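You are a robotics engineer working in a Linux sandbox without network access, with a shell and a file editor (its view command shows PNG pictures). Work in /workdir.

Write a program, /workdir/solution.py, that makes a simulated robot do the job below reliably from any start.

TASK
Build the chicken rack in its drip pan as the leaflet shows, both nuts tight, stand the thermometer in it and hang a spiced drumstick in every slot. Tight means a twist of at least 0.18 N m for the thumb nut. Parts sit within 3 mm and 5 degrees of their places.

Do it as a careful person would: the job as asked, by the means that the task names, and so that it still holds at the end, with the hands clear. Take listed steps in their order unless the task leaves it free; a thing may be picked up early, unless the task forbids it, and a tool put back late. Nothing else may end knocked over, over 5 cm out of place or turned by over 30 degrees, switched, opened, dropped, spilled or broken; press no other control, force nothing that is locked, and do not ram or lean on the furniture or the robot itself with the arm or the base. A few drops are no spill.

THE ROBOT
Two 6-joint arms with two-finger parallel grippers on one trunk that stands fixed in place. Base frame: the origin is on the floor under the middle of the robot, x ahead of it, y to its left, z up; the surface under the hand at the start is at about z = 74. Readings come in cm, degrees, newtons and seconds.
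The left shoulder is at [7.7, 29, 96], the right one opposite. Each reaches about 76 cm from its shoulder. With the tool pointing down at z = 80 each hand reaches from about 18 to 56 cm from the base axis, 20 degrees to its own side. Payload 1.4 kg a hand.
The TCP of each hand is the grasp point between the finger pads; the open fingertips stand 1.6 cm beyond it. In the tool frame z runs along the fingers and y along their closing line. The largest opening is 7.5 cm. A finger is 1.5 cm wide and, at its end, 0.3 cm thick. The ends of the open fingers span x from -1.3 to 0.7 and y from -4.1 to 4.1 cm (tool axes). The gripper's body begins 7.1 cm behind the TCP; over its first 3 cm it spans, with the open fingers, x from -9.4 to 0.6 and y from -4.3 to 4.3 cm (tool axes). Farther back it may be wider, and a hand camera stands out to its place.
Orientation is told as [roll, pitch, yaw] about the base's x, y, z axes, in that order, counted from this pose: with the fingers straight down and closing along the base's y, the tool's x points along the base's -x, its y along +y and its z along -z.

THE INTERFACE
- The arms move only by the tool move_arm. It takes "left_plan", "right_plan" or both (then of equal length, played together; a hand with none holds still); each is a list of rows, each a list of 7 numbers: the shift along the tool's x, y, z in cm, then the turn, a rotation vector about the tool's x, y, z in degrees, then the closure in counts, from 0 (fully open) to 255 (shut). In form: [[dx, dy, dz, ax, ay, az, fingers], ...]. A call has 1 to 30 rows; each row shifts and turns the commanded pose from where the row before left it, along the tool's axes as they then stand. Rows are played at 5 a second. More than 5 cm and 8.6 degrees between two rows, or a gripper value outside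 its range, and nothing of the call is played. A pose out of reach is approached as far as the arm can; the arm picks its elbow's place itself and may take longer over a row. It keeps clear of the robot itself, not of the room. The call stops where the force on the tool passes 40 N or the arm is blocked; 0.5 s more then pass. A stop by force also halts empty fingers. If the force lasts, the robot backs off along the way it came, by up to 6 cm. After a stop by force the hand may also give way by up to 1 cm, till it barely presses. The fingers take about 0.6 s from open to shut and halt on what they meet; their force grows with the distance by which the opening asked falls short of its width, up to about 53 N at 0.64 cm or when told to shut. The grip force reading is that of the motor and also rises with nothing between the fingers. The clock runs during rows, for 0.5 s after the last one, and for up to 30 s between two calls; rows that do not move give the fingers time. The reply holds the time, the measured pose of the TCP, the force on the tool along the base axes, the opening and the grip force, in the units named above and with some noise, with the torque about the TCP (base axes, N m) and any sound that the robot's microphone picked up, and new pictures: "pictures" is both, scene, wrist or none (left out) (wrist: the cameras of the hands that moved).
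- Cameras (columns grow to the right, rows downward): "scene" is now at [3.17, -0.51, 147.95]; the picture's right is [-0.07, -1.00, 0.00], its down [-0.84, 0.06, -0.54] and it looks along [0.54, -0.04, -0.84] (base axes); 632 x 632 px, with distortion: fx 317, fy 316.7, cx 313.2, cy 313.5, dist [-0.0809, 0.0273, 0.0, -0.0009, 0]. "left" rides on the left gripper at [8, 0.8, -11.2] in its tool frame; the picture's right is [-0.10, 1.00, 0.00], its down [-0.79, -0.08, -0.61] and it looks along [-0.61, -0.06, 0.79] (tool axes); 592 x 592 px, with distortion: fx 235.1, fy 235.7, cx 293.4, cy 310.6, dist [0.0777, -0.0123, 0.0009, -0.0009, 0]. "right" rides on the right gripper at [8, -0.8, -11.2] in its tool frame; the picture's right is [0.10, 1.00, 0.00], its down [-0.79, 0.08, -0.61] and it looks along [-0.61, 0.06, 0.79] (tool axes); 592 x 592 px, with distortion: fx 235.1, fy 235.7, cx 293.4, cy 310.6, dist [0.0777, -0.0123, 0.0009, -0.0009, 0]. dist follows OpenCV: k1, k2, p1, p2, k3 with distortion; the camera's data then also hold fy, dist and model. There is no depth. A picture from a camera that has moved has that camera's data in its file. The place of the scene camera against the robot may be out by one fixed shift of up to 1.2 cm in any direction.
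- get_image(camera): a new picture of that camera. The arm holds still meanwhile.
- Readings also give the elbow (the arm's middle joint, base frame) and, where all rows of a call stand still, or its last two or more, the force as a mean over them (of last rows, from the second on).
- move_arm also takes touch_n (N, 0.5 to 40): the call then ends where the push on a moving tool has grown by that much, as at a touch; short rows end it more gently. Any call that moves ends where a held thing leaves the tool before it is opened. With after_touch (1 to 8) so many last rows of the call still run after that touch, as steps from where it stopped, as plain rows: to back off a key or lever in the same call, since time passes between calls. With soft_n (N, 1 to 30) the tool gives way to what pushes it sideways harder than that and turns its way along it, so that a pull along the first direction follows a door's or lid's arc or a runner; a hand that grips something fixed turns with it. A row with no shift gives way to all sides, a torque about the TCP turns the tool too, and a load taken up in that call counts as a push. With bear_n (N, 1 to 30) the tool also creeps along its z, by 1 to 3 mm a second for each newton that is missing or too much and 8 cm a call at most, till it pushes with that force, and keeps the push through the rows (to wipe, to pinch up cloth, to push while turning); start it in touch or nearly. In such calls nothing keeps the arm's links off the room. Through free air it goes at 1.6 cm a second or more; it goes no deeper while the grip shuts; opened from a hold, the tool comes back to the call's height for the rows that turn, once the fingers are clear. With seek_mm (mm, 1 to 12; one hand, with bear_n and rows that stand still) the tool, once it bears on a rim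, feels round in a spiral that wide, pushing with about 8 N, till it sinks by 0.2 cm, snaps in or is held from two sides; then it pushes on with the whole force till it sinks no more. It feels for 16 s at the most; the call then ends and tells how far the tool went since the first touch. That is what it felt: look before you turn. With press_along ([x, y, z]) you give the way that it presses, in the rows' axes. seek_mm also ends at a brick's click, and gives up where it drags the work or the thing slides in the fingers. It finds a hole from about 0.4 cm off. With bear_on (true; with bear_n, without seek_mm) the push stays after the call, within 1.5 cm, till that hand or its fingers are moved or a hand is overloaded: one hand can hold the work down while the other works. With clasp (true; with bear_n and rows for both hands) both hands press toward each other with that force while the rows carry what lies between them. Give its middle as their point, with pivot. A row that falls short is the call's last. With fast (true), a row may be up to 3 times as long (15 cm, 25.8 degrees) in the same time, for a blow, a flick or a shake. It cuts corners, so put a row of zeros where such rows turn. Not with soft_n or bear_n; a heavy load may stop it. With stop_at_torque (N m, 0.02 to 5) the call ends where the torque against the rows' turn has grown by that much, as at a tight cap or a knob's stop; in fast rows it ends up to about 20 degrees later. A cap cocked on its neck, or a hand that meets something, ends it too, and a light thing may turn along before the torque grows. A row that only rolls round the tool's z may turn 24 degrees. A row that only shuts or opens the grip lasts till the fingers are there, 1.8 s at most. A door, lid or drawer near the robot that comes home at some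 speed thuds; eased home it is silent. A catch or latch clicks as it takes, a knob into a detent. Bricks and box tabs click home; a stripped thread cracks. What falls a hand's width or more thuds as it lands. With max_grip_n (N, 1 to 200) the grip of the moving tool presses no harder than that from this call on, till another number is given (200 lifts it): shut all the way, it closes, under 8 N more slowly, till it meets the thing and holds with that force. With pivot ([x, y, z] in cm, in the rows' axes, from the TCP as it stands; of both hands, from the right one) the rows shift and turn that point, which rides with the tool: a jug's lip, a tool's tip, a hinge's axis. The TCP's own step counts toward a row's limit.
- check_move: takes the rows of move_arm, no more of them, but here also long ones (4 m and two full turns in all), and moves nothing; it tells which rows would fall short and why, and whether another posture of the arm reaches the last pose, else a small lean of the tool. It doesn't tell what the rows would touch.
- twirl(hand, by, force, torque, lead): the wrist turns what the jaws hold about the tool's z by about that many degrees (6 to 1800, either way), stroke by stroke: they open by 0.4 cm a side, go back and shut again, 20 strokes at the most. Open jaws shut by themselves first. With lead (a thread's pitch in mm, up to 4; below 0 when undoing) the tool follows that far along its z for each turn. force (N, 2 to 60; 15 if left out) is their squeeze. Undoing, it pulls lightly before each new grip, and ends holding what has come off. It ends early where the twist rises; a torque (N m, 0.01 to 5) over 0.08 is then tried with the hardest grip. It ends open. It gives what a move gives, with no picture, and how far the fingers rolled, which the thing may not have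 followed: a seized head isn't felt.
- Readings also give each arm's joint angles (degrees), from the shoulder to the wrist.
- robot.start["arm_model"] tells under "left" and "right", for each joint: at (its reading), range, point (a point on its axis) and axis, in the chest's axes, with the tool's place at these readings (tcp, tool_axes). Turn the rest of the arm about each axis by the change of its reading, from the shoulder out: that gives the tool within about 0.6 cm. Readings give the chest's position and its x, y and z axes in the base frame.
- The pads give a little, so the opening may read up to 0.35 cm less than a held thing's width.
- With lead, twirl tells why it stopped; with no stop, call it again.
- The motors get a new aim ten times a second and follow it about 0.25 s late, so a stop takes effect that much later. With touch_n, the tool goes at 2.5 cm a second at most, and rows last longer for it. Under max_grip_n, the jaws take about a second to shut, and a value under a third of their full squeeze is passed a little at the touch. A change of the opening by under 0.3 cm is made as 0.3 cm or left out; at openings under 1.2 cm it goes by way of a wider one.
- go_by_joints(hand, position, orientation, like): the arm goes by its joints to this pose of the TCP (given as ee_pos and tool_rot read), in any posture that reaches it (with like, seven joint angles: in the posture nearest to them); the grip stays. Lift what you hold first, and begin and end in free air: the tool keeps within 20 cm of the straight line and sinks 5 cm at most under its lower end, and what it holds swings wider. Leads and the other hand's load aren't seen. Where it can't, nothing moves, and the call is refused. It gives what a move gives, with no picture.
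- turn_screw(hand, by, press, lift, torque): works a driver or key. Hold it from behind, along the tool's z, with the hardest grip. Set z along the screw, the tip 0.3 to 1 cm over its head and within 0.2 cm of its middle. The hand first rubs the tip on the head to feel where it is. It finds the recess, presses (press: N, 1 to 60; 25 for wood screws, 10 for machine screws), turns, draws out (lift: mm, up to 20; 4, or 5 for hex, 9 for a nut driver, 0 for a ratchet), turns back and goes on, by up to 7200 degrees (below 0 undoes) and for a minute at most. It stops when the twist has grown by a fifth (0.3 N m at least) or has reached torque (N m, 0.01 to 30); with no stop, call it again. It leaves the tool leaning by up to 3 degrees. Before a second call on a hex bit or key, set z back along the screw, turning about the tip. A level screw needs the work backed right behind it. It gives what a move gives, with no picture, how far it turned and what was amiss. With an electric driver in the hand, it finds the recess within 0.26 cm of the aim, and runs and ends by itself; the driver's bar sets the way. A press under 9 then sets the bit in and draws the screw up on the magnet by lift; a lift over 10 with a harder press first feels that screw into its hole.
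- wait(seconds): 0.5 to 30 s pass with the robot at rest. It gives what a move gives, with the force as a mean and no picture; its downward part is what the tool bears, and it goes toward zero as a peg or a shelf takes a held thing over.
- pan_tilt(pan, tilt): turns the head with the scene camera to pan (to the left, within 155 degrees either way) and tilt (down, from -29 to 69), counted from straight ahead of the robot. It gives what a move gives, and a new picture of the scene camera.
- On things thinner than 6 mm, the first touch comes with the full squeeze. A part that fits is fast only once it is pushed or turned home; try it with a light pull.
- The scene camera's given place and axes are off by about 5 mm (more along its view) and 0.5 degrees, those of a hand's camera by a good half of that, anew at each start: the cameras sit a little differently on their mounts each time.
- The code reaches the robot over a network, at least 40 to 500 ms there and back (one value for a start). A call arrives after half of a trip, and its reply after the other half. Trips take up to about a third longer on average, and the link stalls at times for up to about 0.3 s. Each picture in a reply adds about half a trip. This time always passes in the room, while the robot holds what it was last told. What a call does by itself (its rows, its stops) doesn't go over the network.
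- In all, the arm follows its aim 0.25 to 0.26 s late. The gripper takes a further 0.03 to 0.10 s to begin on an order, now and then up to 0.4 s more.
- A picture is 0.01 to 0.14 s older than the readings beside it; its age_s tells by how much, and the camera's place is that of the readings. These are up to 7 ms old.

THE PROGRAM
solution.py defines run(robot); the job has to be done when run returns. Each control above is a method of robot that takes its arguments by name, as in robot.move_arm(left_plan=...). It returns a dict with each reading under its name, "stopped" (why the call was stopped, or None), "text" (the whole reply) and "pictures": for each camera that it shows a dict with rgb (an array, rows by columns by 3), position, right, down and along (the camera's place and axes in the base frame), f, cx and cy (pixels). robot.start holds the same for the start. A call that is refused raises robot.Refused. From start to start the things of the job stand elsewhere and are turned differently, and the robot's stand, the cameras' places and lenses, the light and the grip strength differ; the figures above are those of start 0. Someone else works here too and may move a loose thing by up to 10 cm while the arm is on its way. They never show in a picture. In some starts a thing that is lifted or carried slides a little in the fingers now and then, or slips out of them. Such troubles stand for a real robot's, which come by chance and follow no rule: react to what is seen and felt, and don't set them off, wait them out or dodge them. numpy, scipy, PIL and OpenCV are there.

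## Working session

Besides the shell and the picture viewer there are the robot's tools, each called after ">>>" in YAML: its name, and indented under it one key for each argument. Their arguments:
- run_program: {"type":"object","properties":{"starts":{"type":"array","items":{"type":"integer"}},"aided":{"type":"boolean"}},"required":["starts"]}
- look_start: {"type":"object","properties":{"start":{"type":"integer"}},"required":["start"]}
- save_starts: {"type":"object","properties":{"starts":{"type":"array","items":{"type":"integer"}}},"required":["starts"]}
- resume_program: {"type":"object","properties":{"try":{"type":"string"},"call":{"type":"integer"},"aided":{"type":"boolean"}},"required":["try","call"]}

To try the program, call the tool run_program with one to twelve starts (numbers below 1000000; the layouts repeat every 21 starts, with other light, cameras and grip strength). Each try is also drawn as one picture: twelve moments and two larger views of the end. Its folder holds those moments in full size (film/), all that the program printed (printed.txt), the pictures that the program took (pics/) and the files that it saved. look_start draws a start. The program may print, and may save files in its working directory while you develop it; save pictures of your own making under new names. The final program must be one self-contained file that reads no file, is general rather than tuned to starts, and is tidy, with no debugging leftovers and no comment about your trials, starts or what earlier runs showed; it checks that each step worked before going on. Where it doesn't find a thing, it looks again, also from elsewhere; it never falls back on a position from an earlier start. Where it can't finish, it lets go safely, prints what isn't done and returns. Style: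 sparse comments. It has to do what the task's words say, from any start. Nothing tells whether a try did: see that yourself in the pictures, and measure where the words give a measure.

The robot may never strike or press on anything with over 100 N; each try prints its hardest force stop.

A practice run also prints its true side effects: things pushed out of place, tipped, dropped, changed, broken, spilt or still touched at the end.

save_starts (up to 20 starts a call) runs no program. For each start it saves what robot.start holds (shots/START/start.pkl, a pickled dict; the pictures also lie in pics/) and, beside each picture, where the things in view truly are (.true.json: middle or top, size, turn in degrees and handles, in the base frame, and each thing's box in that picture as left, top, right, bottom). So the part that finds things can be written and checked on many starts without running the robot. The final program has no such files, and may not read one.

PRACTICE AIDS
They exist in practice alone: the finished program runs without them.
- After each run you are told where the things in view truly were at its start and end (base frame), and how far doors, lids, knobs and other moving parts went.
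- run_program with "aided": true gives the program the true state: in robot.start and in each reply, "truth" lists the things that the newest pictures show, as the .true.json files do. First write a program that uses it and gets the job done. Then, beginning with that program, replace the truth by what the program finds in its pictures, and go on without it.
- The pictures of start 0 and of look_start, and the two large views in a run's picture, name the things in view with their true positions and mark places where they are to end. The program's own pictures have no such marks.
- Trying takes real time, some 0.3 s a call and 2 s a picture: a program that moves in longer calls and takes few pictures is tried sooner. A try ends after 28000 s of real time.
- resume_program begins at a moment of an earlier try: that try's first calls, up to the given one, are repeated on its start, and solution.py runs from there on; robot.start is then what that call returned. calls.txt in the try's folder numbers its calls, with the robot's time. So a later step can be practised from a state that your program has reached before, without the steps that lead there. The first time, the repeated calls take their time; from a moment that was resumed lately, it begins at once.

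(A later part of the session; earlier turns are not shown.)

>>> run_program:
  starts: [0,1,2,4,5,6,7,8,9,10]
  aided: true

```text
start 0: the program ran to its end; ended at 75 s after 26 calls; force stops 0; side effects: none; picture: runs/026_start0/film.png
truly, at the start (base frame, cm): drip pan middle [49.7, -4.8, 75.0], turned -92.0 degrees; rack upright middle [36.8, -39.0, 82.2], turned -87.0 degrees; rack upright middle [45.5, -37.5, 82.2], turned -61.0 degrees; cross brace middle [44.8, 44.5, 74.6], turned -93.0 degrees; slotted rail middle [59.7, 33.6, 75.0], turned -98.0 degrees; oven thermometer middle [34.4, -49.8, 75.8], turned 75.0 degrees; spiced drumstick middle [36.7, 16.1, 76.5], turned 178.0 degrees; spiced drumstick middle [43.7, 15.8, 76.5], turned 178.0 degrees; spiced drumstick middle [50.7, 15.6, 76.5], turned 178.0 degrees; spiced drumstick middle [57.7, 15.3, 76.5], turned 178.0 degrees; spiced drumstick middle [64.6, 15.0, 76.5], turned 178.0 degrees; spiced drumstick middle [35.9, -22.5, 76.5], turned -2.0 degrees; spiced drumstick middle [42.9, -22.7, 76.5], turned -2.0 degrees; spiced drumstick middle [49.9, -23.0, 76.5], turned -2.0 degrees; spiced drumstick middle [56.8, -23.3, 76.5], turned -2.0 degrees; spiced drumstick middle [63.8, -23.6, 76.5], turned -2.0 degrees
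truly, at the end (base frame, cm): drip pan middle [49.7, -4.8, 75.0], turned -92.0 degrees; rack upright middle [36.8, -39.0, 82.2], turned -87.0 degrees; rack upright middle [45.5, -37.5, 82.2], turned -61.0 degrees; cross brace middle [44.8, 44.5, 74.6], turned -93.0 degrees; slotted rail middle [59.7, 33.6, 75.0], turned -98.0 degrees; oven thermometer middle [34.4, -49.8, 75.8], turned 75.0 degrees; spiced drumstick middle [36.7, 16.1, 76.5], turned 178.0 degrees; spiced drumstick middle [43.7, 15.8, 76.5], turned 178.0 degrees; spiced drumstick middle [50.7, 15.6, 76.5], turned 178.0 degrees; spiced drumstick middle [57.7, 15.3, 76.5], turned 178.0 degrees; spiced drumstick middle [64.6, 15.0, 76.5], turned 178.0 degrees; spiced drumstick middle [35.9, -22.5, 76.5], turned -2.0 degrees; spiced drumstick middle [42.9, -22.7, 76.5], turned -2.0 degrees; spiced drumstick middle [49.9, -23.0, 76.5], turned -2.0 degrees; spiced drumstick middle [56.8, -23.3, 76.5], turned -2.0 degrees; spiced drumstick middle [63.8, -23.6, 76.5], turned -2.0 degrees

start 1: the program ran to its end; ended at 75 s after 25 calls; force stops 0; side effects: none; picture: runs/026_start1/film.png
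truly, at the start (base frame, cm): drip pan middle [52.9, -3.8, 75.0], turned -91.0 degrees; rack upright middle [38.3, -43.2, 82.2], turned -84.0 degrees; rack upright middle [44.0, -41.0, 82.2], turned -90.0 degrees; cross brace middle [54.1, 44.0, 74.6], turned -76.0 degrees; slotted rail middle [46.7, 32.2, 75.0], turned -94.0 degrees; oven thermometer middle [51.7, -47.4, 75.8], turned 64.0 degrees; spiced drumstick middle [37.5, 14.5, 76.5], turned -178.0 degrees; spiced drumstick middle [44.5, 14.8, 76.5], turned -178.0 degrees; spiced drumstick middle [51.5, 15.1, 76.5], turned -178.0 degrees; spiced drumstick middle [58.4, 15.4, 76.5], turned -178.0 degrees; spiced drumstick middle [65.4, 15.7, 76.5], turned -178.0 degrees; spiced drumstick middle [36.9, -25.7, 76.5], turned 4.0 degrees; spiced drumstick middle [43.9, -25.2, 76.5], turned 4.0 degrees; spiced drumstick middle [50.8, -24.8, 76.5], turned 4.0 degrees; spiced drumstick middle [57.8, -24.3, 76.5], turned 4.0 degrees; spiced drumstick middle [64.8, -23.8, 76.5], turned 4.0 degrees
truly, at the end (base frame, cm): drip pan middle [52.9, -3.8, 75.0], turned -91.0 degrees; rack upright middle [38.3, -43.2, 82.2], turned -84.0 degrees; rack upright middle [44.0, -41.0, 82.2], turned -90.0 degrees; cross brace middle [54.1, 44.0, 74.6], turned -76.0 degrees; slotted rail middle [46.7, 32.2, 75.0], turned -94.0 degrees; oven thermometer middle [51.7, -47.4, 75.8], turned 64.0 degrees; spiced drumstick middle [37.5, 14.5, 76.5], turned -178.0 degrees; spiced drumstick middle [44.5, 14.8, 76.5], turned -178.0 degrees; spiced drumstick middle [51.5, 15.1, 76.5], turned -178.0 degrees; spiced drumstick middle [58.4, 15.4, 76.5], turned -178.0 degrees; spiced drumstick middle [65.4, 15.7, 76.5], turned -178.0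 degrees; spiced drumstick middle [36.9, -25.7, 76.5], turned 4.0 degrees; spiced drumstick middle [43.9, -25.2, 76.5], turned 4.0 degrees; spiced drumstick middle [50.8, -24.8, 76.5], turned 4.0 degrees; spiced drumstick middle [57.8, -24.3, 76.5], turned 4.0 degrees; spiced drumstick middle [64.8, -23.8, 76.5], turned 4.0 degrees

start 2: the program ran to its end; ended at 87 s after 31 calls; force stops 0; side effects: none; picture: runs/026_start2/film.png
truly, at the start (base frame, cm): drip pan middle [38.6, -5.4, 75.0], turned -92.0 degrees; rack upright middle [27.5, -38.2, 82.2], turned -77.0 degrees; rack upright middle [36.4, -46.1, 82.2], turned -78.0 degrees; cross brace middle [34.5, 45.5, 74.6], turned 106.0 degrees; slotted rail middle [39.2, 32.8, 75.0], turned -89.0 degrees; oven thermometer middle [44.4, -35.5, 75.8], turned 157.0 degrees; spiced drumstick middle [24.1, 17.1, 76.5], turned 178.0 degrees; spiced drumstick middle [31.1, 16.9, 76.5], turned 178.0 degrees; spiced drumstick middle [38.1, 16.7, 76.5], turned 178.0 degrees; spiced drumstick middle [45.1, 16.5, 76.5], turned 178.0 degrees; spiced drumstick middle [52.1, 16.2, 76.5], turned 178.0 degrees; spiced drumstick middle [26.5, -22.7, 76.5], turned 0.0 degrees; spiced drumstick middle [33.5, -22.7, 76.5], turned 0.0 degrees; spiced drumstick middle [40.5, -22.7, 76.5], turned 0.0 degrees; spiced drumstick middle [47.5, -22.7, 76.5], turned 0.0 degrees; spiced drumstick middle [54.5, -22.7, 76.5], turned 0.0 degrees
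truly, at the end (base frame, cm): drip pan middle [38.6, -5.4, 75.0], turned -92.0 degrees; rack upright middle [27.5, -38.2, 82.2], turned -77.0 degrees; rack upright middle [36.4, -46.1, 82.2], turned -78.0 degrees; cross brace middle [34.5, 45.5, 74.6], turned 106.0 degrees; slotted rail middle [39.2, 32.8, 75.0], turned -89.0 degrees; oven thermometer middle [44.4, -35.5, 75.8], turned 157.0 degrees; spiced drumstick middle [24.1, 17.1, 76.5], turned 178.0 degrees; spiced drumstick middle [31.1, 16.9, 76.5], turned 178.0 degrees; spiced drumstick middle [38.1, 16.7, 76.5], turned 178.0 degrees; spiced drumstick middle [45.1, 16.5, 76.5], turned 178.0 degrees; spiced drumstick middle [52.1, 16.2, 76.5], turned 178.0 degrees; spiced drumstick middle [26.5, -22.7, 76.5], turned 0.0 degrees; spiced drumstick middle [33.5, -22.7, 76.5], turned 0.0 degrees; spiced drumstick middle [40.5, -22.7, 76.5], turned 0.0 degrees; spiced drumstick middle [47.5, -22.7, 76.5], turned 0.0 degrees; spiced drumstick middle [54.5, -22.7, 76.5], turned 0.0 degrees

start 4: the program ran to its end; ended at 71 s after 26 calls; force stops 0; side effects: none; picture: runs/026_start4/film.png
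truly, at the start (base frame, cm): drip pan middle [36.1, -5.2, 75.0], turned -80.0 degrees; rack upright middle [22.7, -44.5, 82.2], turned -84.0 degrees; rack upright middle [30.7, -46.0, 82.2], turned -102.0 degrees; cross brace middle [34.9, 41.1, 74.6], turned -91.0 degrees; slotted rail middle [37.6, 29.2, 75.0], turned -87.0 degrees; oven thermometer middle [55.2, -49.7, 75.8], turned -49.0 degrees; spiced drumstick middle [20.0, 14.9, 76.5], turned 179.0 degrees; spiced drumstick middle [27.0, 14.8, 76.5], turned 179.0 degrees; spiced drumstick middle [34.0, 14.6, 76.5], turned 179.0 degrees; spiced drumstick middle [41.0, 14.5, 76.5], turned 179.0 degrees; spiced drumstick middle [48.0, 14.4, 76.5], turned 179.0 degrees; spiced drumstick middle [22.4, -25.7, 76.5], turned -2.0 degrees; spiced drumstick middle [29.4, -25.9, 76.5], turned -2.0 degrees; spiced drumstick middle [36.4, -26.2, 76.5], turned -2.0 degrees; spiced drumstick middle [43.4, -26.5, 76.5], turned -2.0 degrees; spiced drumstick middle [50.4, -26.7, 76.5], turned -2.0 degrees
truly, at the end (base frame, cm): drip pan middle [36.1, -5.2, 75.0], turned -80.0 degrees; rack upright middle [22.7, -44.5, 82.2], turned -84.0 degrees; rack upright middle [30.7, -46.0, 82.2], turned -102.0 degrees; cross brace middle [34.9, 41.1, 74.6], turned -91.0 degrees; slotted rail middle [37.6, 29.2, 75.0], turned -87.0 degrees; oven thermometer middle [55.2, -49.7, 75.8], turned -49.0 degrees; spiced drumstick middle [20.0, 14.9, 76.5], turned 179.0 degrees; spiced drumstick middle [27.0, 14.8, 76.5], turned 179.0 degrees; spiced drumstick middle [34.0, 14.6, 76.5], turned 179.0 degrees; spiced drumstick middle [41.0, 14.5, 76.5], turned 179.0 degrees; spiced drumstick middle [48.0, 14.4, 76.5], turned 179.0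 degrees; spiced drumstick middle [22.4, -25.7, 76.5], turned -2.0 degrees; spiced drumstick middle [29.4, -25.9, 76.5], turned -2.0 degrees; spiced drumstick middle [36.4, -26.2, 76.5], turned -2.0 degrees; spiced drumstick middle [43.4, -26.5, 76.5], turned -2.0 degrees; spiced drumstick middle [50.4, -26.7, 76.5], turned -2.0 degrees

start 5: the program ran to its end; ended at 76 s after 26 calls; force stops 0; side effects: none; picture: runs/026_start5/film.png
truly, at the start (base frame, cm): drip pan middle [52.7, -2.4, 75.0], turned -90.0 degrees; rack upright middle [36.1, -40.2, 82.2], turned -79.0 degrees; rack upright middle [51.5, -38.9, 82.2], turned -113.0 degrees; cross brace middle [52.6, 44.3, 74.6], turned -104.0 degrees; slotted rail middle [49.0, 32.7, 75.0], turned -89.0 degrees; oven thermometer middle [69.1, -44.7, 75.8], turned 134.0 degrees; spiced drumstick middle [36.9, 16.6, 76.5], turned -177.0 degrees; spiced drumstick middle [43.8, 16.9, 76.5], turned -177.0 degrees; spiced drumstick middle [50.8, 17.2, 76.5], turned -177.0 degrees; spiced drumstick middle [57.8, 17.5, 76.5], turned -177.0 degrees; spiced drumstick middle [64.8, 17.8, 76.5], turned -177.0 degrees; spiced drumstick middle [35.5, -24.9, 76.5], turned 3.0 degrees; spiced drumstick middle [42.4, -24.6, 76.5], turned 3.0 degrees; spiced drumstick middle [49.4, -24.2, 76.5], turned 3.0 degrees; spiced drumstick middle [56.4, -23.9, 76.5], turned 3.0 degrees; spiced drumstick middle [63.4, -23.5, 76.5], turned 3.0 degrees
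truly, at the end (base frame, cm): drip pan middle [52.7, -2.4, 75.0], turned -90.0 degrees; rack upright middle [36.1, -40.2, 82.2], turned -79.0 degrees; rack upright middle [51.5, -38.9, 82.2], turned -113.0 degrees; cross brace middle [52.6, 44.3, 74.6], turned -104.0 degrees; slotted rail middle [49.0, 32.7, 75.0], turned -89.0 degrees; oven thermometer middle [69.1, -44.7, 75.8], turned 134.0 degrees; spiced drumstick middle [36.9, 16.6, 76.5], turned -177.0 degrees; spiced drumstick middle [43.8, 16.9, 76.5], turned -177.0 degrees; spiced drumstick middle [50.8, 17.2, 76.5], turned -177.0 degrees; spiced drumstick middle [57.8, 17.5, 76.5], turned -177.0 degrees; spiced drumstick middle [64.8, 17.8, 76.5], turned -177.0 degrees; spiced drumstick middle [35.5, -24.9, 76.5], turned 3.0 degrees; spiced drumstick middle [42.4, -24.6, 76.5], turned 3.0 degrees; spiced drumstick middle [49.4, -24.2, 76.5], turned 3.0 degrees; spiced drumstick middle [56.4, -23.9, 76.5], turned 3.0 degrees; spiced drumstick middle [63.4, -23.5, 76.5], turned 3.0 degrees

start 6: the program ran to its end; ended at 79 s after 26 calls; force stops 0; side effects: none; picture: runs/026_start6/film.png
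truly, at the start (base frame, cm): drip pan middle [43.4, -1.7, 75.0], turned -82.0 degrees; rack upright middle [33.7, -42.7, 82.2], turned -86.0 degrees; rack upright middle [41.5, -38.2, 82.2], turned -68.0 degrees; cross brace middle [50.2, 43.3, 74.6], turned 97.0 degrees; slotted rail middle [44.9, 33.7, 75.0], turned -86.0 degrees; oven thermometer middle [57.1, -52.3, 75.8], turned -41.0 degrees; spiced drumstick middle [31.2, 17.5, 76.5], turned -179.0 degrees; spiced drumstick middle [38.2, 17.6, 76.5], turned -179.0 degrees; spiced drumstick middle [45.2, 17.7, 76.5], turned -179.0 degrees; spiced drumstick middle [52.2, 17.8, 76.5], turned -179.0 degrees; spiced drumstick middle [59.2, 17.9, 76.5], turned -179.0 degrees; spiced drumstick middle [31.8, -22.0, 76.5], turned 1.0 degrees; spiced drumstick middle [38.8, -21.9, 76.5], turned 1.0 degrees; spiced drumstick middle [45.8, -21.7, 76.5], turned 1.0 degrees; spiced drumstick middle [52.8, -21.6, 76.5], turned 1.0 degrees; spiced drumstick middle [59.8, -21.4, 76.5], turned 1.0 degrees
truly, at the end (base frame, cm): drip pan middle [43.4, -1.7, 75.0], turned -82.0 degrees; rack upright middle [33.7, -42.7, 82.2], turned -86.0 degrees; rack upright middle [41.5, -38.2, 82.2], turned -68.0 degrees; cross brace middle [50.2, 43.3, 74.6], turned 97.0 degrees; slotted rail middle [44.9, 33.7, 75.0], turned -86.0 degrees; oven thermometer middle [57.1, -52.3, 75.8], turned -41.0 degrees; spiced drumstick middle [31.2, 17.5, 76.5], turned -179.0 degrees; spiced drumstick middle [38.2, 17.6, 76.5], turned -179.0 degrees; spiced drumstick middle [45.2, 17.7, 76.5], turned -179.0 degrees; spiced drumstick middle [52.2, 17.8, 76.5], turned -179.0 degrees; spiced drumstick middle [59.2, 17.9, 76.5], turned -179.0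 degrees; spiced drumstick middle [31.8, -22.0, 76.5], turned 1.0 degrees; spiced drumstick middle [38.8, -21.9, 76.5], turned 1.0 degrees; spiced drumstick middle [45.8, -21.7, 76.5], turned 1.0 degrees; spiced drumstick middle [52.8, -21.6, 76.5], turned 1.0 degrees; spiced drumstick middle [59.8, -21.4, 76.5], turned 1.0 degrees

start 7: the program ran to its end; ended at 66 s after 25 calls; force stops 0; side effects: none; picture: runs/026_start7/film.png
truly, at the start (base frame, cm): drip pan middle [41.0, -2.2, 75.0], turned 98.0 degrees; rack upright middle [25.9, -44.6, 82.2], turned -115.0 degrees; rack upright middle [38.8, -41.1, 82.2], turned -103.0 degrees; cross brace middle [50.2, 44.7, 74.6], turned -77.0 degrees; slotted rail middle [48.3, 33.0, 75.0], turned -93.0 degrees; oven thermometer middle [61.8, -41.9, 75.8], turned 28.0 degrees; spiced drumstick middle [25.9, 17.3, 76.5], turned -178.0 degrees; spiced drumstick middle [32.9, 17.6, 76.5], turned -178.0 degrees; spiced drumstick middle [39.9, 17.8, 76.5], turned -178.0 degrees; spiced drumstick middle [46.9, 18.0, 76.5], turned -178.0 degrees; spiced drumstick middle [53.9, 18.2, 76.5], turned -178.0 degrees; spiced drumstick middle [24.7, -25.1, 76.5], turned 1.0 degrees; spiced drumstick middle [31.7, -24.9, 76.5], turned 1.0 degrees; spiced drumstick middle [38.7, -24.7, 76.5], turned 1.0 degrees; spiced drumstick middle [45.7, -24.6, 76.5], turned 1.0 degrees; spiced drumstick middle [52.7, -24.4, 76.5], turned 1.0 degrees
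truly, at the end (base frame, cm): drip pan middle [41.0, -2.2, 75.0], turned 98.0 degrees; rack upright middle [25.9, -44.6, 82.2], turned -115.0 degrees; rack upright middle [38.8, -41.1, 82.2], turned -103.0 degrees; cross brace middle [50.2, 44.7, 74.6], turned -77.0 degrees; slotted rail middle [48.3, 33.0, 75.0], turned -93.0 degrees; oven thermometer middle [61.8, -41.9, 75.8], turned 28.0 degrees; spiced drumstick middle [25.9, 17.3, 76.5], turned -178.0 degrees; spiced drumstick middle [32.9, 17.6, 76.5], turned -178.0 degrees; spiced drumstick middle [39.9, 17.8, 76.5], turned -178.0 degrees; spiced drumstick middle [46.9, 18.0, 76.5], turned -178.0 degrees; spiced drumstick middle [53.9, 18.2, 76.5], turned -178.0 degrees; spiced drumstick middle [24.7, -25.1, 76.5], turned 1.0 degrees; spiced drumstick middle [31.7, -24.9, 76.5], turned 1.0 degrees; spiced drumstick middle [38.7, -24.7, 76.5], turned 1.0 degrees; spiced drumstick middle [45.7, -24.6, 76.5], turned 1.0 degrees; spiced drumstick middle [52.7, -24.4, 76.5], turned 1.0 degrees

start 8: the program ran to its end; ended at 63 s after 24 calls; force stops 0; side effects: none; picture: runs/026_start8/film.png
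truly, at the start (base frame, cm): drip pan middle [42.4, -2.9, 75.0], turned -89.0 degrees; rack upright middle [26.4, -38.2, 82.2], turned -60.0 degrees; rack upright middle [35.8, -42.4, 82.2], turned -91.0 degrees; cross brace middle [36.3, 43.1, 74.6], turned -86.0 degrees; slotted rail middle [49.3, 32.5, 75.0], turned -93.0 degrees; oven thermometer middle [50.7, -49.3, 75.8], turned 116.0 degrees; spiced drumstick middle [27.9, 14.7, 76.5], turned -179.0 degrees; spiced drumstick middle [34.9, 14.8, 76.5], turned -179.0 degrees; spiced drumstick middle [41.9, 14.9, 76.5], turned -179.0 degrees; spiced drumstick middle [48.9, 15.1, 76.5], turned -179.0 degrees; spiced drumstick middle [55.9, 15.2, 76.5], turned -179.0 degrees; spiced drumstick middle [24.0, -22.3, 76.5], turned 1.0 degrees; spiced drumstick middle [31.0, -22.1, 76.5], turned 1.0 degrees; spiced drumstick middle [38.0, -21.9, 76.5], turned 1.0 degrees; spiced drumstick middle [45.0, -21.7, 76.5], turned 1.0 degrees; spiced drumstick middle [52.0, -21.6, 76.5], turned 1.0 degrees
truly, at the end (base frame, cm): drip pan middle [42.4, -2.9, 75.0], turned -89.0 degrees; rack upright middle [26.4, -38.2, 82.2], turned -60.0 degrees; rack upright middle [35.8, -42.4, 82.2], turned -91.0 degrees; cross brace middle [36.3, 43.1, 74.6], turned -86.0 degrees; slotted rail middle [49.3, 32.5, 75.0], turned -93.0 degrees; oven thermometer middle [50.7, -49.3, 75.8], turned 116.0 degrees; spiced drumstick middle [27.9, 14.7, 76.5], turned -179.0 degrees; spiced drumstick middle [34.9, 14.8, 76.5], turned -179.0 degrees; spiced drumstick middle [41.9, 14.9, 76.5], turned -179.0 degrees; spiced drumstick middle [48.9, 15.1, 76.5], turned -179.0 degrees; spiced drumstick middle [55.9, 15.2, 76.5], turned -179.0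 degrees; spiced drumstick middle [24.0, -22.3, 76.5], turned 1.0 degrees; spiced drumstick middle [31.0, -22.1, 76.5], turned 1.0 degrees; spiced drumstick middle [38.0, -21.9, 76.5], turned 1.0 degrees; spiced drumstick middle [45.0, -21.7, 76.5], turned 1.0 degrees; spiced drumstick middle [52.0, -21.6, 76.5], turned 1.0 degrees

start 9: the program ran to its end; ended at 66 s after 26 calls; force stops 0; side effects: none; picture: runs/026_start9/film.png
truly, at the start (base frame, cm): drip pan middle [54.0, -5.2, 75.0], turned -91.0 degrees; rack upright middle [43.6, -42.5, 82.2], turned -102.0 degrees; rack upright middle [51.6, -43.8, 82.2], turned -66.0 degrees; cross brace middle [55.3, 40.6, 74.6], turned 83.0 degrees; slotted rail middle [56.1, 29.7, 75.0], turned -85.0 degrees; oven thermometer middle [76.5, -47.3, 75.8], turned 105.0 degrees; spiced drumstick middle [41.5, 14.6, 76.5], turned 180.0 degrees; spiced drumstick middle [48.5, 14.6, 76.5], turned 180.0 degrees; spiced drumstick middle [55.5, 14.6, 76.5], turned 180.0 degrees; spiced drumstick middle [62.5, 14.5, 76.5], turned 180.0 degrees; spiced drumstick middle [69.5, 14.5, 76.5], turned 180.0 degrees; spiced drumstick middle [40.3, -25.1, 76.5], turned -1.0 degrees; spiced drumstick middle [47.3, -25.3, 76.5], turned -1.0 degrees; spiced drumstick middle [54.3, -25.4, 76.5], turned -1.0 degrees; spiced drumstick middle [61.3, -25.6, 76.5], turned -1.0 degrees; spiced drumstick middle [68.3, -25.7, 76.5], turned -1.0 degrees
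truly, at the end (base frame, cm): drip pan middle [54.0, -5.2, 75.0], turned -91.0 degrees; rack upright middle [43.6, -42.5, 82.2], turned -102.0 degrees; rack upright middle [51.6, -43.8, 82.2], turned -66.0 degrees; cross brace middle [55.3, 40.6, 74.6], turned 83.0 degrees; slotted rail middle [56.1, 29.7, 75.0], turned -85.0 degrees; oven thermometer middle [76.5, -47.3, 75.8], turned 105.0 degrees; spiced drumstick middle [41.5, 14.6, 76.5], turned 180.0 degrees; spiced drumstick middle [48.5, 14.6, 76.5], turned 180.0 degrees; spiced drumstick middle [55.5, 14.6, 76.5], turned 180.0 degrees; spiced drumstick middle [62.5, 14.5, 76.5], turned 180.0 degrees; spiced drumstick middle [69.5, 14.5, 76.5], turned 180.0 degrees; spiced drumstick middle [40.3, -25.1, 76.5], turned -1.0 degrees; spiced drumstick middle [47.3, -25.3, 76.5], turned -1.0 degrees; spiced drumstick middle [54.3, -25.4, 76.5], turned -1.0 degrees; spiced drumstick middle [61.3, -25.6, 76.5], turned -1.0 degrees; spiced drumstick middle [68.3, -25.7, 76.5], turned -1.0 degrees

start 10: the program ran to its end; ended at 62 s after 22 calls; force stops 0; side effects: none; picture: runs/026_start10/film.png
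truly, at the start (base frame, cm): drip pan middle [56.2, -2.6, 75.0], turned -86.0 degrees; rack upright middle [43.1, -46.0, 82.2], turned -79.0 degrees; rack upright middle [57.2, -46.1, 82.2], turned -81.0 degrees; cross brace middle [51.0, 46.0, 74.6], turned -98.0 degrees; slotted rail middle [54.0, 35.0, 75.0], turned -94.0 degrees; oven thermometer middle [75.2, -35.5, 75.8], turned 24.0 degrees; spiced drumstick middle [42.1, 18.8, 76.5], turned 178.0 degrees; spiced drumstick middle [49.1, 18.6, 76.5], turned 178.0 degrees; spiced drumstick middle [56.1, 18.4, 76.5], turned 178.0 degrees; spiced drumstick middle [63.1, 18.2, 76.5], turned 178.0 degrees; spiced drumstick middle [70.1, 18.1, 76.5], turned 178.0 degrees; spiced drumstick middle [40.9, -22.0, 76.5], turned 0.0 degrees; spiced drumstick middle [47.9, -22.0, 76.5], turned 0.0 degrees; spiced drumstick middle [54.9, -22.0, 76.5], turned 0.0 degrees; spiced drumstick middle [61.9, -22.0, 76.5], turned 0.0 degrees; spiced drumstick middle [68.9, -22.0, 76.5], turned 0.0 degrees
truly, at the end (base frame, cm): drip pan middle [56.2, -2.6, 75.0], turned -86.0 degrees; rack upright middle [43.1, -46.0, 82.2], turned -79.0 degrees; rack upright middle [57.2, -46.1, 82.2], turned -81.0 degrees; cross brace middle [51.0, 46.0, 74.6], turned -98.0 degrees; slotted rail middle [54.0, 35.0, 75.0], turned -94.0 degrees; oven thermometer middle [75.2, -35.5, 75.8], turned 24.0 degrees; spiced drumstick middle [42.1, 18.8, 76.5], turned 178.0 degrees; spiced drumstick middle [49.1, 18.6, 76.5], turned 178.0 degrees; spiced drumstick middle [56.1, 18.4, 76.5], turned 178.0 degrees; spiced drumstick middle [63.1, 18.2, 76.5], turned 178.0 degrees; spiced drumstick middle [70.1, 18.1, 76.5], turned 178.0 degrees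; spiced drumstick middle [40.9, -22.0, 76.5], turned 0.0 degrees; spiced drumstick middle [47.9, -22.0, 76.5], turned 0.0 degrees; spiced drumstick middle [54.9, -22.0, 76.5], turned 0.0 degrees; spiced drumstick middle [61.9, -22.0, 76.5], turned 0.0 degrees; spiced drumstick middle [68.9, -22.0, 76.5], turned 0.0 degrees
```

```bash
cd /workdir; for s in 0 1 2 4 5 6 7 8 9 10; do echo "== $s"; grep -E "find (table|block|therm|nut|upr)|False|time|Trace|Error|Trouble|TEXT" runs/026_start$s/dbg.txt | cut -c6-120; done; df -h /workdir | tail -1; du -sh runs/026_start0
```

```text
== 0
find table 0s 0.30(65,-3) 0.24(55,-3) 0.23(65,11)
find upright 1s 0.67(37,-39) 0.65(46,-37)
find block 2s 0.43(60,-41) 0.27(40,25) 0.18(101,28)
find thermometer 2s 0.56(35,-50) 0.33(97,-51) 0.26(97,-45)
find nut 2s 0.47(32,-38) 0.46(43,-47) 0.28(29,-18) 0.23(63,-10)
   nut False
   nut False
time None 74.9 90.79939293861389 20:42:32
== 1
find table 0s 0.36(64,-3) 0.25(64,11) 0.24(64,3)
find upright 2s 0.62(44,-42) 0.62(38,-44) 0.18(98,23)
find block 2s 0.47(60,-42) 0.21(40,24) 0.19(89,-56)
find thermometer 6s 0.78(51,-48) 0.33(95,-32) 0.30(95,-51)
find nut 2s 0.70(45,-51) 0.67(32,-37) 0.31(45,9) 0.24(28,-29)
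time None 73.9 96.78773713111877 20:43:01
== 2
find table 0s 0.32(31,-2) 0.31(54,-2) 0.22(54,12)
find upright 1s 0.60(27,-38) 0.47(36,-46) 0.29(32,-42)
find block 1s 0.35(49,-41) 0.28(19,-17) 0.27(23,6)
find thermometer 3s 0.69(44,-35) 0.32(17,26) 0.31(16,13)
find nut 1s 0.59(62,-31) 0.50(26,-49) 0.42(18,-33) 0.29(17,-6)
time None 87.0 100.90052556991577 20:42:42
== 4
find table 0s 0.27(48,-8) 0.25(54,-8) 0.16(54,9)
find upright 2s 0.60(31,-46) 0.58(23,-45) 0.21(83,-59) 0.18(36,-55)
find block 2s 0.29(45,-46) 0.20(26,-36) 0.17(23,4)
find thermometer 4s 0.69(55,-50) 0.32(81,-26) 0.30(50,-52)
find nut 2s 0.77(64,-36) 0.68(17,-41) 0.26(23,-23) 0.23(34,9)
   block False
time None 70.7 91.66621780395508 20:42:56
== 5
find table 0s 0.36(63,-2) 0.32(54,-2) 0.25(63,12)
find upright 2s 0.68(36,-40) 0.62(51,-39)
find block 2s 0.49(60,-41) 0.13(88,-54) 0.13(61,-33)
find thermometer 5s 0.74(69,-45) 0.32(96,-50) 0.29(75,-42)
find nut 2s 0.64(44,-38) 0.64(43,-42) 0.23(65,2) 0.19(37,13)
time None 75.6 96.90455293655396 20:43:02
== 6
find table 0s 0.27(59,-2) 0.22(59,12) 0.22(59,-9)
find upright 2s 0.66(41,-37) 0.60(33,-41)
find block 3s 0.37(55,-40) 0.29(95,29) 0.20(40,-45)
find thermometer 3s 0.66(57,-52) 0.28(91,-49) 0.28(91,-24)
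find nut 1s 0.82(73,-31) 0.66(26,-15) 0.22(58,-24) 0.21(59,13)
time None 78.8 95.85823845863342 20:42:36
== 7
find table 0s 0.34(54,-2) 0.28(54,-6) 0.27(54,5)
find upright 2s 0.55(26,-44) 0.51(39,-40) 0.20(88,-53)
find block 2s 0.47(50,-40) 0.24(89,29) 0.22(24,6)
find thermometer 3s 0.71(62,-41) 0.28(87,-50) 0.23(87,-32)
find nut 2s 0.78(60,-32) 0.74(65,-33) 0.33(33,13) 0.33(40,13)
time None 65.6 87.30728602409363 20:42:52
== 8
find table 0s 0.28(54,-2) 0.23(54,-8) 0.22(54,4)
find upright 2s 0.59(26,-38) 0.56(36,-43) 0.39(24,-34)
find block 2s 0.37(50,-41) 0.20(21,48) 0.13(53,-56)
find thermometer 3s 0.69(51,-50) 0.34(57,-47) 0.25(86,-18)
find nut 1s 0.81(45,-35) 0.78(62,-31) 0.27(19,-19) 0.19(35,10)
time None 62.8 82.31528544425964 20:42:24
== 9
find table 0s 0.38(69,-8) 0.32(54,-8) 0.27(45,-8)
find upright 2s 0.67(52,-44) 0.60(44,-43)
find block 3s 0.48(65,-47) 0.12(37,-17) 0.09(35,-28)
find thermometer 3s 0.65(77,-48) 0.43(84,-45) 0.39(83,-50)
find nut 1s 0.78(53,-55) 0.54(38,-42) 0.33(34,-24) 0.25(34,-14)
time None 66.3 79.57488083839417 20:43:05
== 10
find table 0s 0.41(69,-2) 0.34(55,-2) 0.31(55,12)
find upright 1s 0.54(43,-45) 0.49(57,-46)
find block 4s 0.35(65,-41) 0.23(64,-55) 0.12(90,-53)
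find thermometer 4s 0.67(76,-36) 0.22(101,-17) 0.22(80,-37)
find nut 1s 0.80(40,-37) 0.76(50,-44) 0.27(61,-18) 0.25(49,14)
time None 62.1 78.60130834579468 20:43:04
/dev/vda        252G  2.8G   79G   4% /
19M	runs/026_start0
```

```bash
cd /workdir; for r in 020 021; do grep -v " see " runs/${r}_start3/dbg.txt | cut -c1-170 | head -32; done; sed -n 1,60p runs/016_start3/dbg.txt | grep -v " see " | cut -c1-150 | head -30
```

```text
   3 CHECKPOINT 299 over
  10 dip [-0.03 -0.03 -0.17 -0.69  0.51  0.  ] [-1.7 -1.6  3.3]
  11 dip [-0.03 -0.03 -0.21 -0.75  0.62  0.  ] [-1.3 -0.9  3.7]
  13 seen [-0.04 -0.04 -0.16 -0.76  0.66  0.  ]
  13 CHECKPOINT 309 on
  14 wiggle [1. 0. 0.] [ 0.01 -0.04 -0.14 -0.78  0.55  0.  ] [-0.9 -0.3  1.3]
  15 wiggle [-1. -0. -0.] [-0.09 -0.11 -0.09 -0.94  0.78  0.  ] [-0.7  0.2 -0.1]
  16 wiggle [0. 1. 0.] [ 0.14  0.08 -0.1  -0.54  0.3  -0.  ] [ 0.3 -0.2  0.2]
  17 wiggle [-0. -1. -0.] [-0.01 -0.12 -0.09 -1.02  0.57 -0.  ] [-0.6  0.2 -0.2]
  18 wiggle [0. 0. 0.] [ 0.03 -0.08 -0.1  -0.95  0.5  -0.  ] [-0.5 -0.6 -0.3]
   1 turn [ 0.    0.03 -0.19  0.11  0.15  0.  ] [0.4 1.9 4.1] [-0.01, 0.01, 0.03] [34. 15. 99. 66. 91. 52.]
   2 turn [ 0.01  0.06 -0.2   0.27  0.03 -0.  ] [0.2 1.7 1.6] [-0.01, 0.0, 0.06] [ 33.  13. 102.  65.  91.  71.]
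   3 turn [-0.04 -0.04 -0.21  0.02  0.05  0.  ] [-0.2  3.1  3.3] [0.03, -0.06, 0.02] [ 33.  10. 105.  65.  91.  90.]
   4 turn [-0.07 -0.15 -0.83 -0.61  0.72 -0.  ] [ 1.   0.7 -0.7] [0.23, -0.15, 0.04] [ 33.   9. 108.  65.  91. 109.]
   6 seen [ 0.01 -0.02 -0.77  0.17  0.46  0.  ]
   6 CHECKPOINT 315 turned
  10 open [ 0.01  0.03 -0.72  0.55  0.45  0.  ]
  13 back [-0.01  0.02 -0.71  0.38  0.24  0.  ]
  14 jaws (0, 20) 2.81 16.9
  15 turn [ 0.04 -0.01 -0.75 -0.03 -0.08 -0.  ] [-1.2 -1.2  0.8] [0.09, -0.01, 0.02] [ 43.  18.  97.  65.  89. -31.]
  16 turn [ 0.04 -0.09 -0.68  0.26 -0.48  0.  ] [2.5 2.  3. ] [-0.04, 0.09, 0.04] [38. 18. 96. 65. 90. 13.]
  17 turn [ 0.08 -0.06 -0.75 -0.11 -0.19  0.  ] [0.5 1.1 2.6] [0.03, -0.04, 0.03] [ 33.  15. 101.  64.  91.  58.]
  18 turn [-0.09  0.12 -0.78  0.04 -0.15 -0.  ] [0.6 1.4 2.6] [-0.01, 0.01, 0.05] [ 33.   8. 109.  64.  91. 107.]
  20 seen [-0.04  0.01 -0.77  0.45 -0.01  0.  ]
  24 open [ 0.03 -0.01 -0.76  0.74  0.06  0.  ]
  27 back [ 0.03 -0.01 -0.75  0.59 -0.04  0.  ]
  28 jaws (0, 20) 2.74 16.3
  29 turn [ 0.08 -0.1  -0.82 -0.16  0.12  0.  ] [-1.4 -1.5  0.7] [0.06, -0.03, 0.04] [ 43.  19.  96.  66.  89. -33.]
  30 turn [ 0.01 -0.12 -0.76  0.09 -0.16  0.  ] [1.  1.  0.7] [0.02, 0.05, 0.01] [38. 19. 95. 66. 89. 11.]
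  31 turn [ 0.06 -0.05 -0.84  0.03 -0.09 -0.  ] [1.1 1.  1.9] [0.07, -0.02, 0.06] [ 33.  16. 100.  64.  90.  55.]
  32 turn [-0.08  0.13 -0.87  0.21 -0.19  0.  ] [1.2 1.4 2.1] [-0.02, 0.13, 0.05] [ 32.   8. 109.  63.  90. 103.]
  34 seen [-0.05  0.02 -0.82  0.55 -0.15  0.  ]
  38 open [ 0.02  0.02 -0.8   0.79 -0.02  0.  ]
  41 back [ 0.03  0.01 -0.81  0.61 -0.03  0.  ]
  42 jaws (0, 20) 2.81 16.0
  43 turn [ 0.16 -0.07 -0.88  0.21 -0.05 -0.  ] [-1.8 -1.2  0.7] [-0.08, -0.1, 0.06] [ 44.  19.  96.  66.  89. -36.]
  44 turn [ 0.12 -0.13 -0.8   0.11 -0.39  0.  ] [1.4 2.5 1.7] [-0.12, 0.05, 0.05] [38. 20. 95. 66. 89.  8.]
  45 turn [ 0.1  -0.14 -0.88  0.03 -0.2  -0.  ] [0.7 1.9 2. ] [-0.17, 0.05, 0.04] [ 33.  16. 100.  64.  89.  53.]
  46 turn [-0.1   0.11 -0.91  0.19 -0.19  0.  ] [0.9 0.  1.6] [0.03, 0.04, 0.06] [ 32.   8. 110.  62.  90. 101.]
  48 seen [-0.05  0.06 -0.89  3.63  0.92  0.01]
  48 CHECKPOINT 357 more
   0 PLAN brace 0s left w 1.2 at [57. 40. 76.] q [-12.  49.  98.  -5.  84.  -8.] to [ 52. -11.  77.] q [ 46.  76.  37.  36. 115.  35.] cost 1.6 1.5
  16 SLOW [-0.25 -0.29  0.04] [-0.17 -0.23  0.02] [-0.1  -0.17  0.02] [-0.09 -0.15  0.03] [-0.08 -0.14  0.03] [0.11 0.07 0.1 ]
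  18 jaws (0, 200) 1.1 55.6
  27   way [ 0.04  0.17 -0.13  0.67 -0.04  0.22]
  31   way [-0.07 -0.1   0.    0.33 -0.53  0.09]
  34   over [ 0.06  0.05  0.03 -0.1  -0.53  0.27] [-2.5  2.4 -0.7]
  35   down [ 0.15 -0.18 -0.3  -0.22 -0.16  0.08] [-1.7  3.1 -0.3]
  36   down [ 0.18 -0.16 -0.29 -0.21 -0.22 -0.01] [ 2.1 -2.7 -0.7]
  39   over [-0.03 -0.03 -0.61  0.11  0.22 -0.13] [ 2.  -2.7 -1. ]
  45 SLOW [-0.03 -0.03 -0.61] [-0.07  0.02 -0.43] [-0.1   0.04 -0.41] [-0.08  0.03 -0.4 ] [-0.07  0.02 -0.4 ] [-0.08  0.03 -0.4 ] [-0.1   0.04 -0.38]
  47   over [-0.08  0.01 -0.41  0.25  0.08  0.15] [ 0.6 -0.8 -1.6]
  53 SLOW [-0.08  0.01 -0.41] [-0.05 -0.   -0.36] [-0.03  0.17 -0.34] [-0.03  0.16 -0.31] [-0.04  0.15 -0.3 ] [-0.07  0.14 -0.25] [-0.1  -0.02 -0.24]
  55   over [-0.14  0.02 -0.29  0.18 -0.22  0.19] [ 0.2  0.1 -2.6]
  57   down [ 0.12 -0.14 -0.43 -0.2  -0.17 -0.43] [-4.   3.2 -0.6]
  59   seen [-0.05 -0.11 -0.46 -0.11  0.13 -0.58]
  66 SLOW [-0.04 -0.42  0.45] [-0.03 -0.21 -0.06] [-0.17  0.13 -0.09] [-0.06  0.14  0.02] [-0.04  0.12  0.04] [ 0.   -0.06  0.13]
  68   rest [-0.05 -0.02  0.06  1.01  0.2  -0.19]
  75 seated [ 0.15 -0.01  2.64 -2.66 -2.27 -0.21]
  75 CHECKPOINT 173 rail
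  75 PLAN rail 0s left w 0.8 at [39. 30. 76.] q [  0.  23. 141. -15.  89.  -2.] to [ 40. -10.  91.] q [ 53.  49.  53.  57. 113.  45.] cost 1.9 0.9
  93 jaws (0, 200) 0.95 56.3
 104   over [-0.33  0.   -0.37  0.56  1.35 -0.42] [ 2.1 -2.3 -1.6]
 110 SLOW [-0.33  0.   -0.37] [-0.22  0.06 -0.39] [-0.22  0.06 -0.39] [-0.11  0.11 -0.4 ] [-0.01 -0.   -0.37] [-0.1   0.11 -0.37] [-0.12  0.15 -0.35]
 112   over [-0.15  0.16 -0.37  1.15  0.56 -0.1 ] [ 1.1 -2.2 -2. ]
 118 SLOW [-0.15  0.16 -0.37] [-0.12  0.18 -0.36] [-0.09  0.14 -0.36] [-0.09  0.13 -0.34] [-0.01 -0.02 -0.29] [-0.06 -0.07 -0.26] [-0.13  0.09 -0.22]
 120   over [-0.14  0.1  -0.23  0.89  0.12 -0.33] [ 2.4 -3.3 -1.6]
 126 SLOW [-0.14  0.1  -0.23] [-0.12  0.05 -0.22] [-0.1   0.05 -0.21] [-0.09 -0.01 -0.2 ] [-0.08  0.08 -0.17] [ 0.08 -0.11  0.04] [-0.09  0.13  0.04]
 128   over [-0.22  0.3   0.03  1.08 -0.05  0.07] [ 1.1 -0.2 -3.1]
 134 SLOW [-0.22  0.3   0.03] [-0.2   0.29  0.1 ] [-0.16  0.16  0.15] [-0.11  0.08  0.16] [-0.04  0.    0.17] [-0.04 -0.    0.17] [-0.04  0.    0.18]
 135   dip [-0.09  0.1  -0.74  1.73  0.54 -0.05] [-0.8  2.  -3.5]
```

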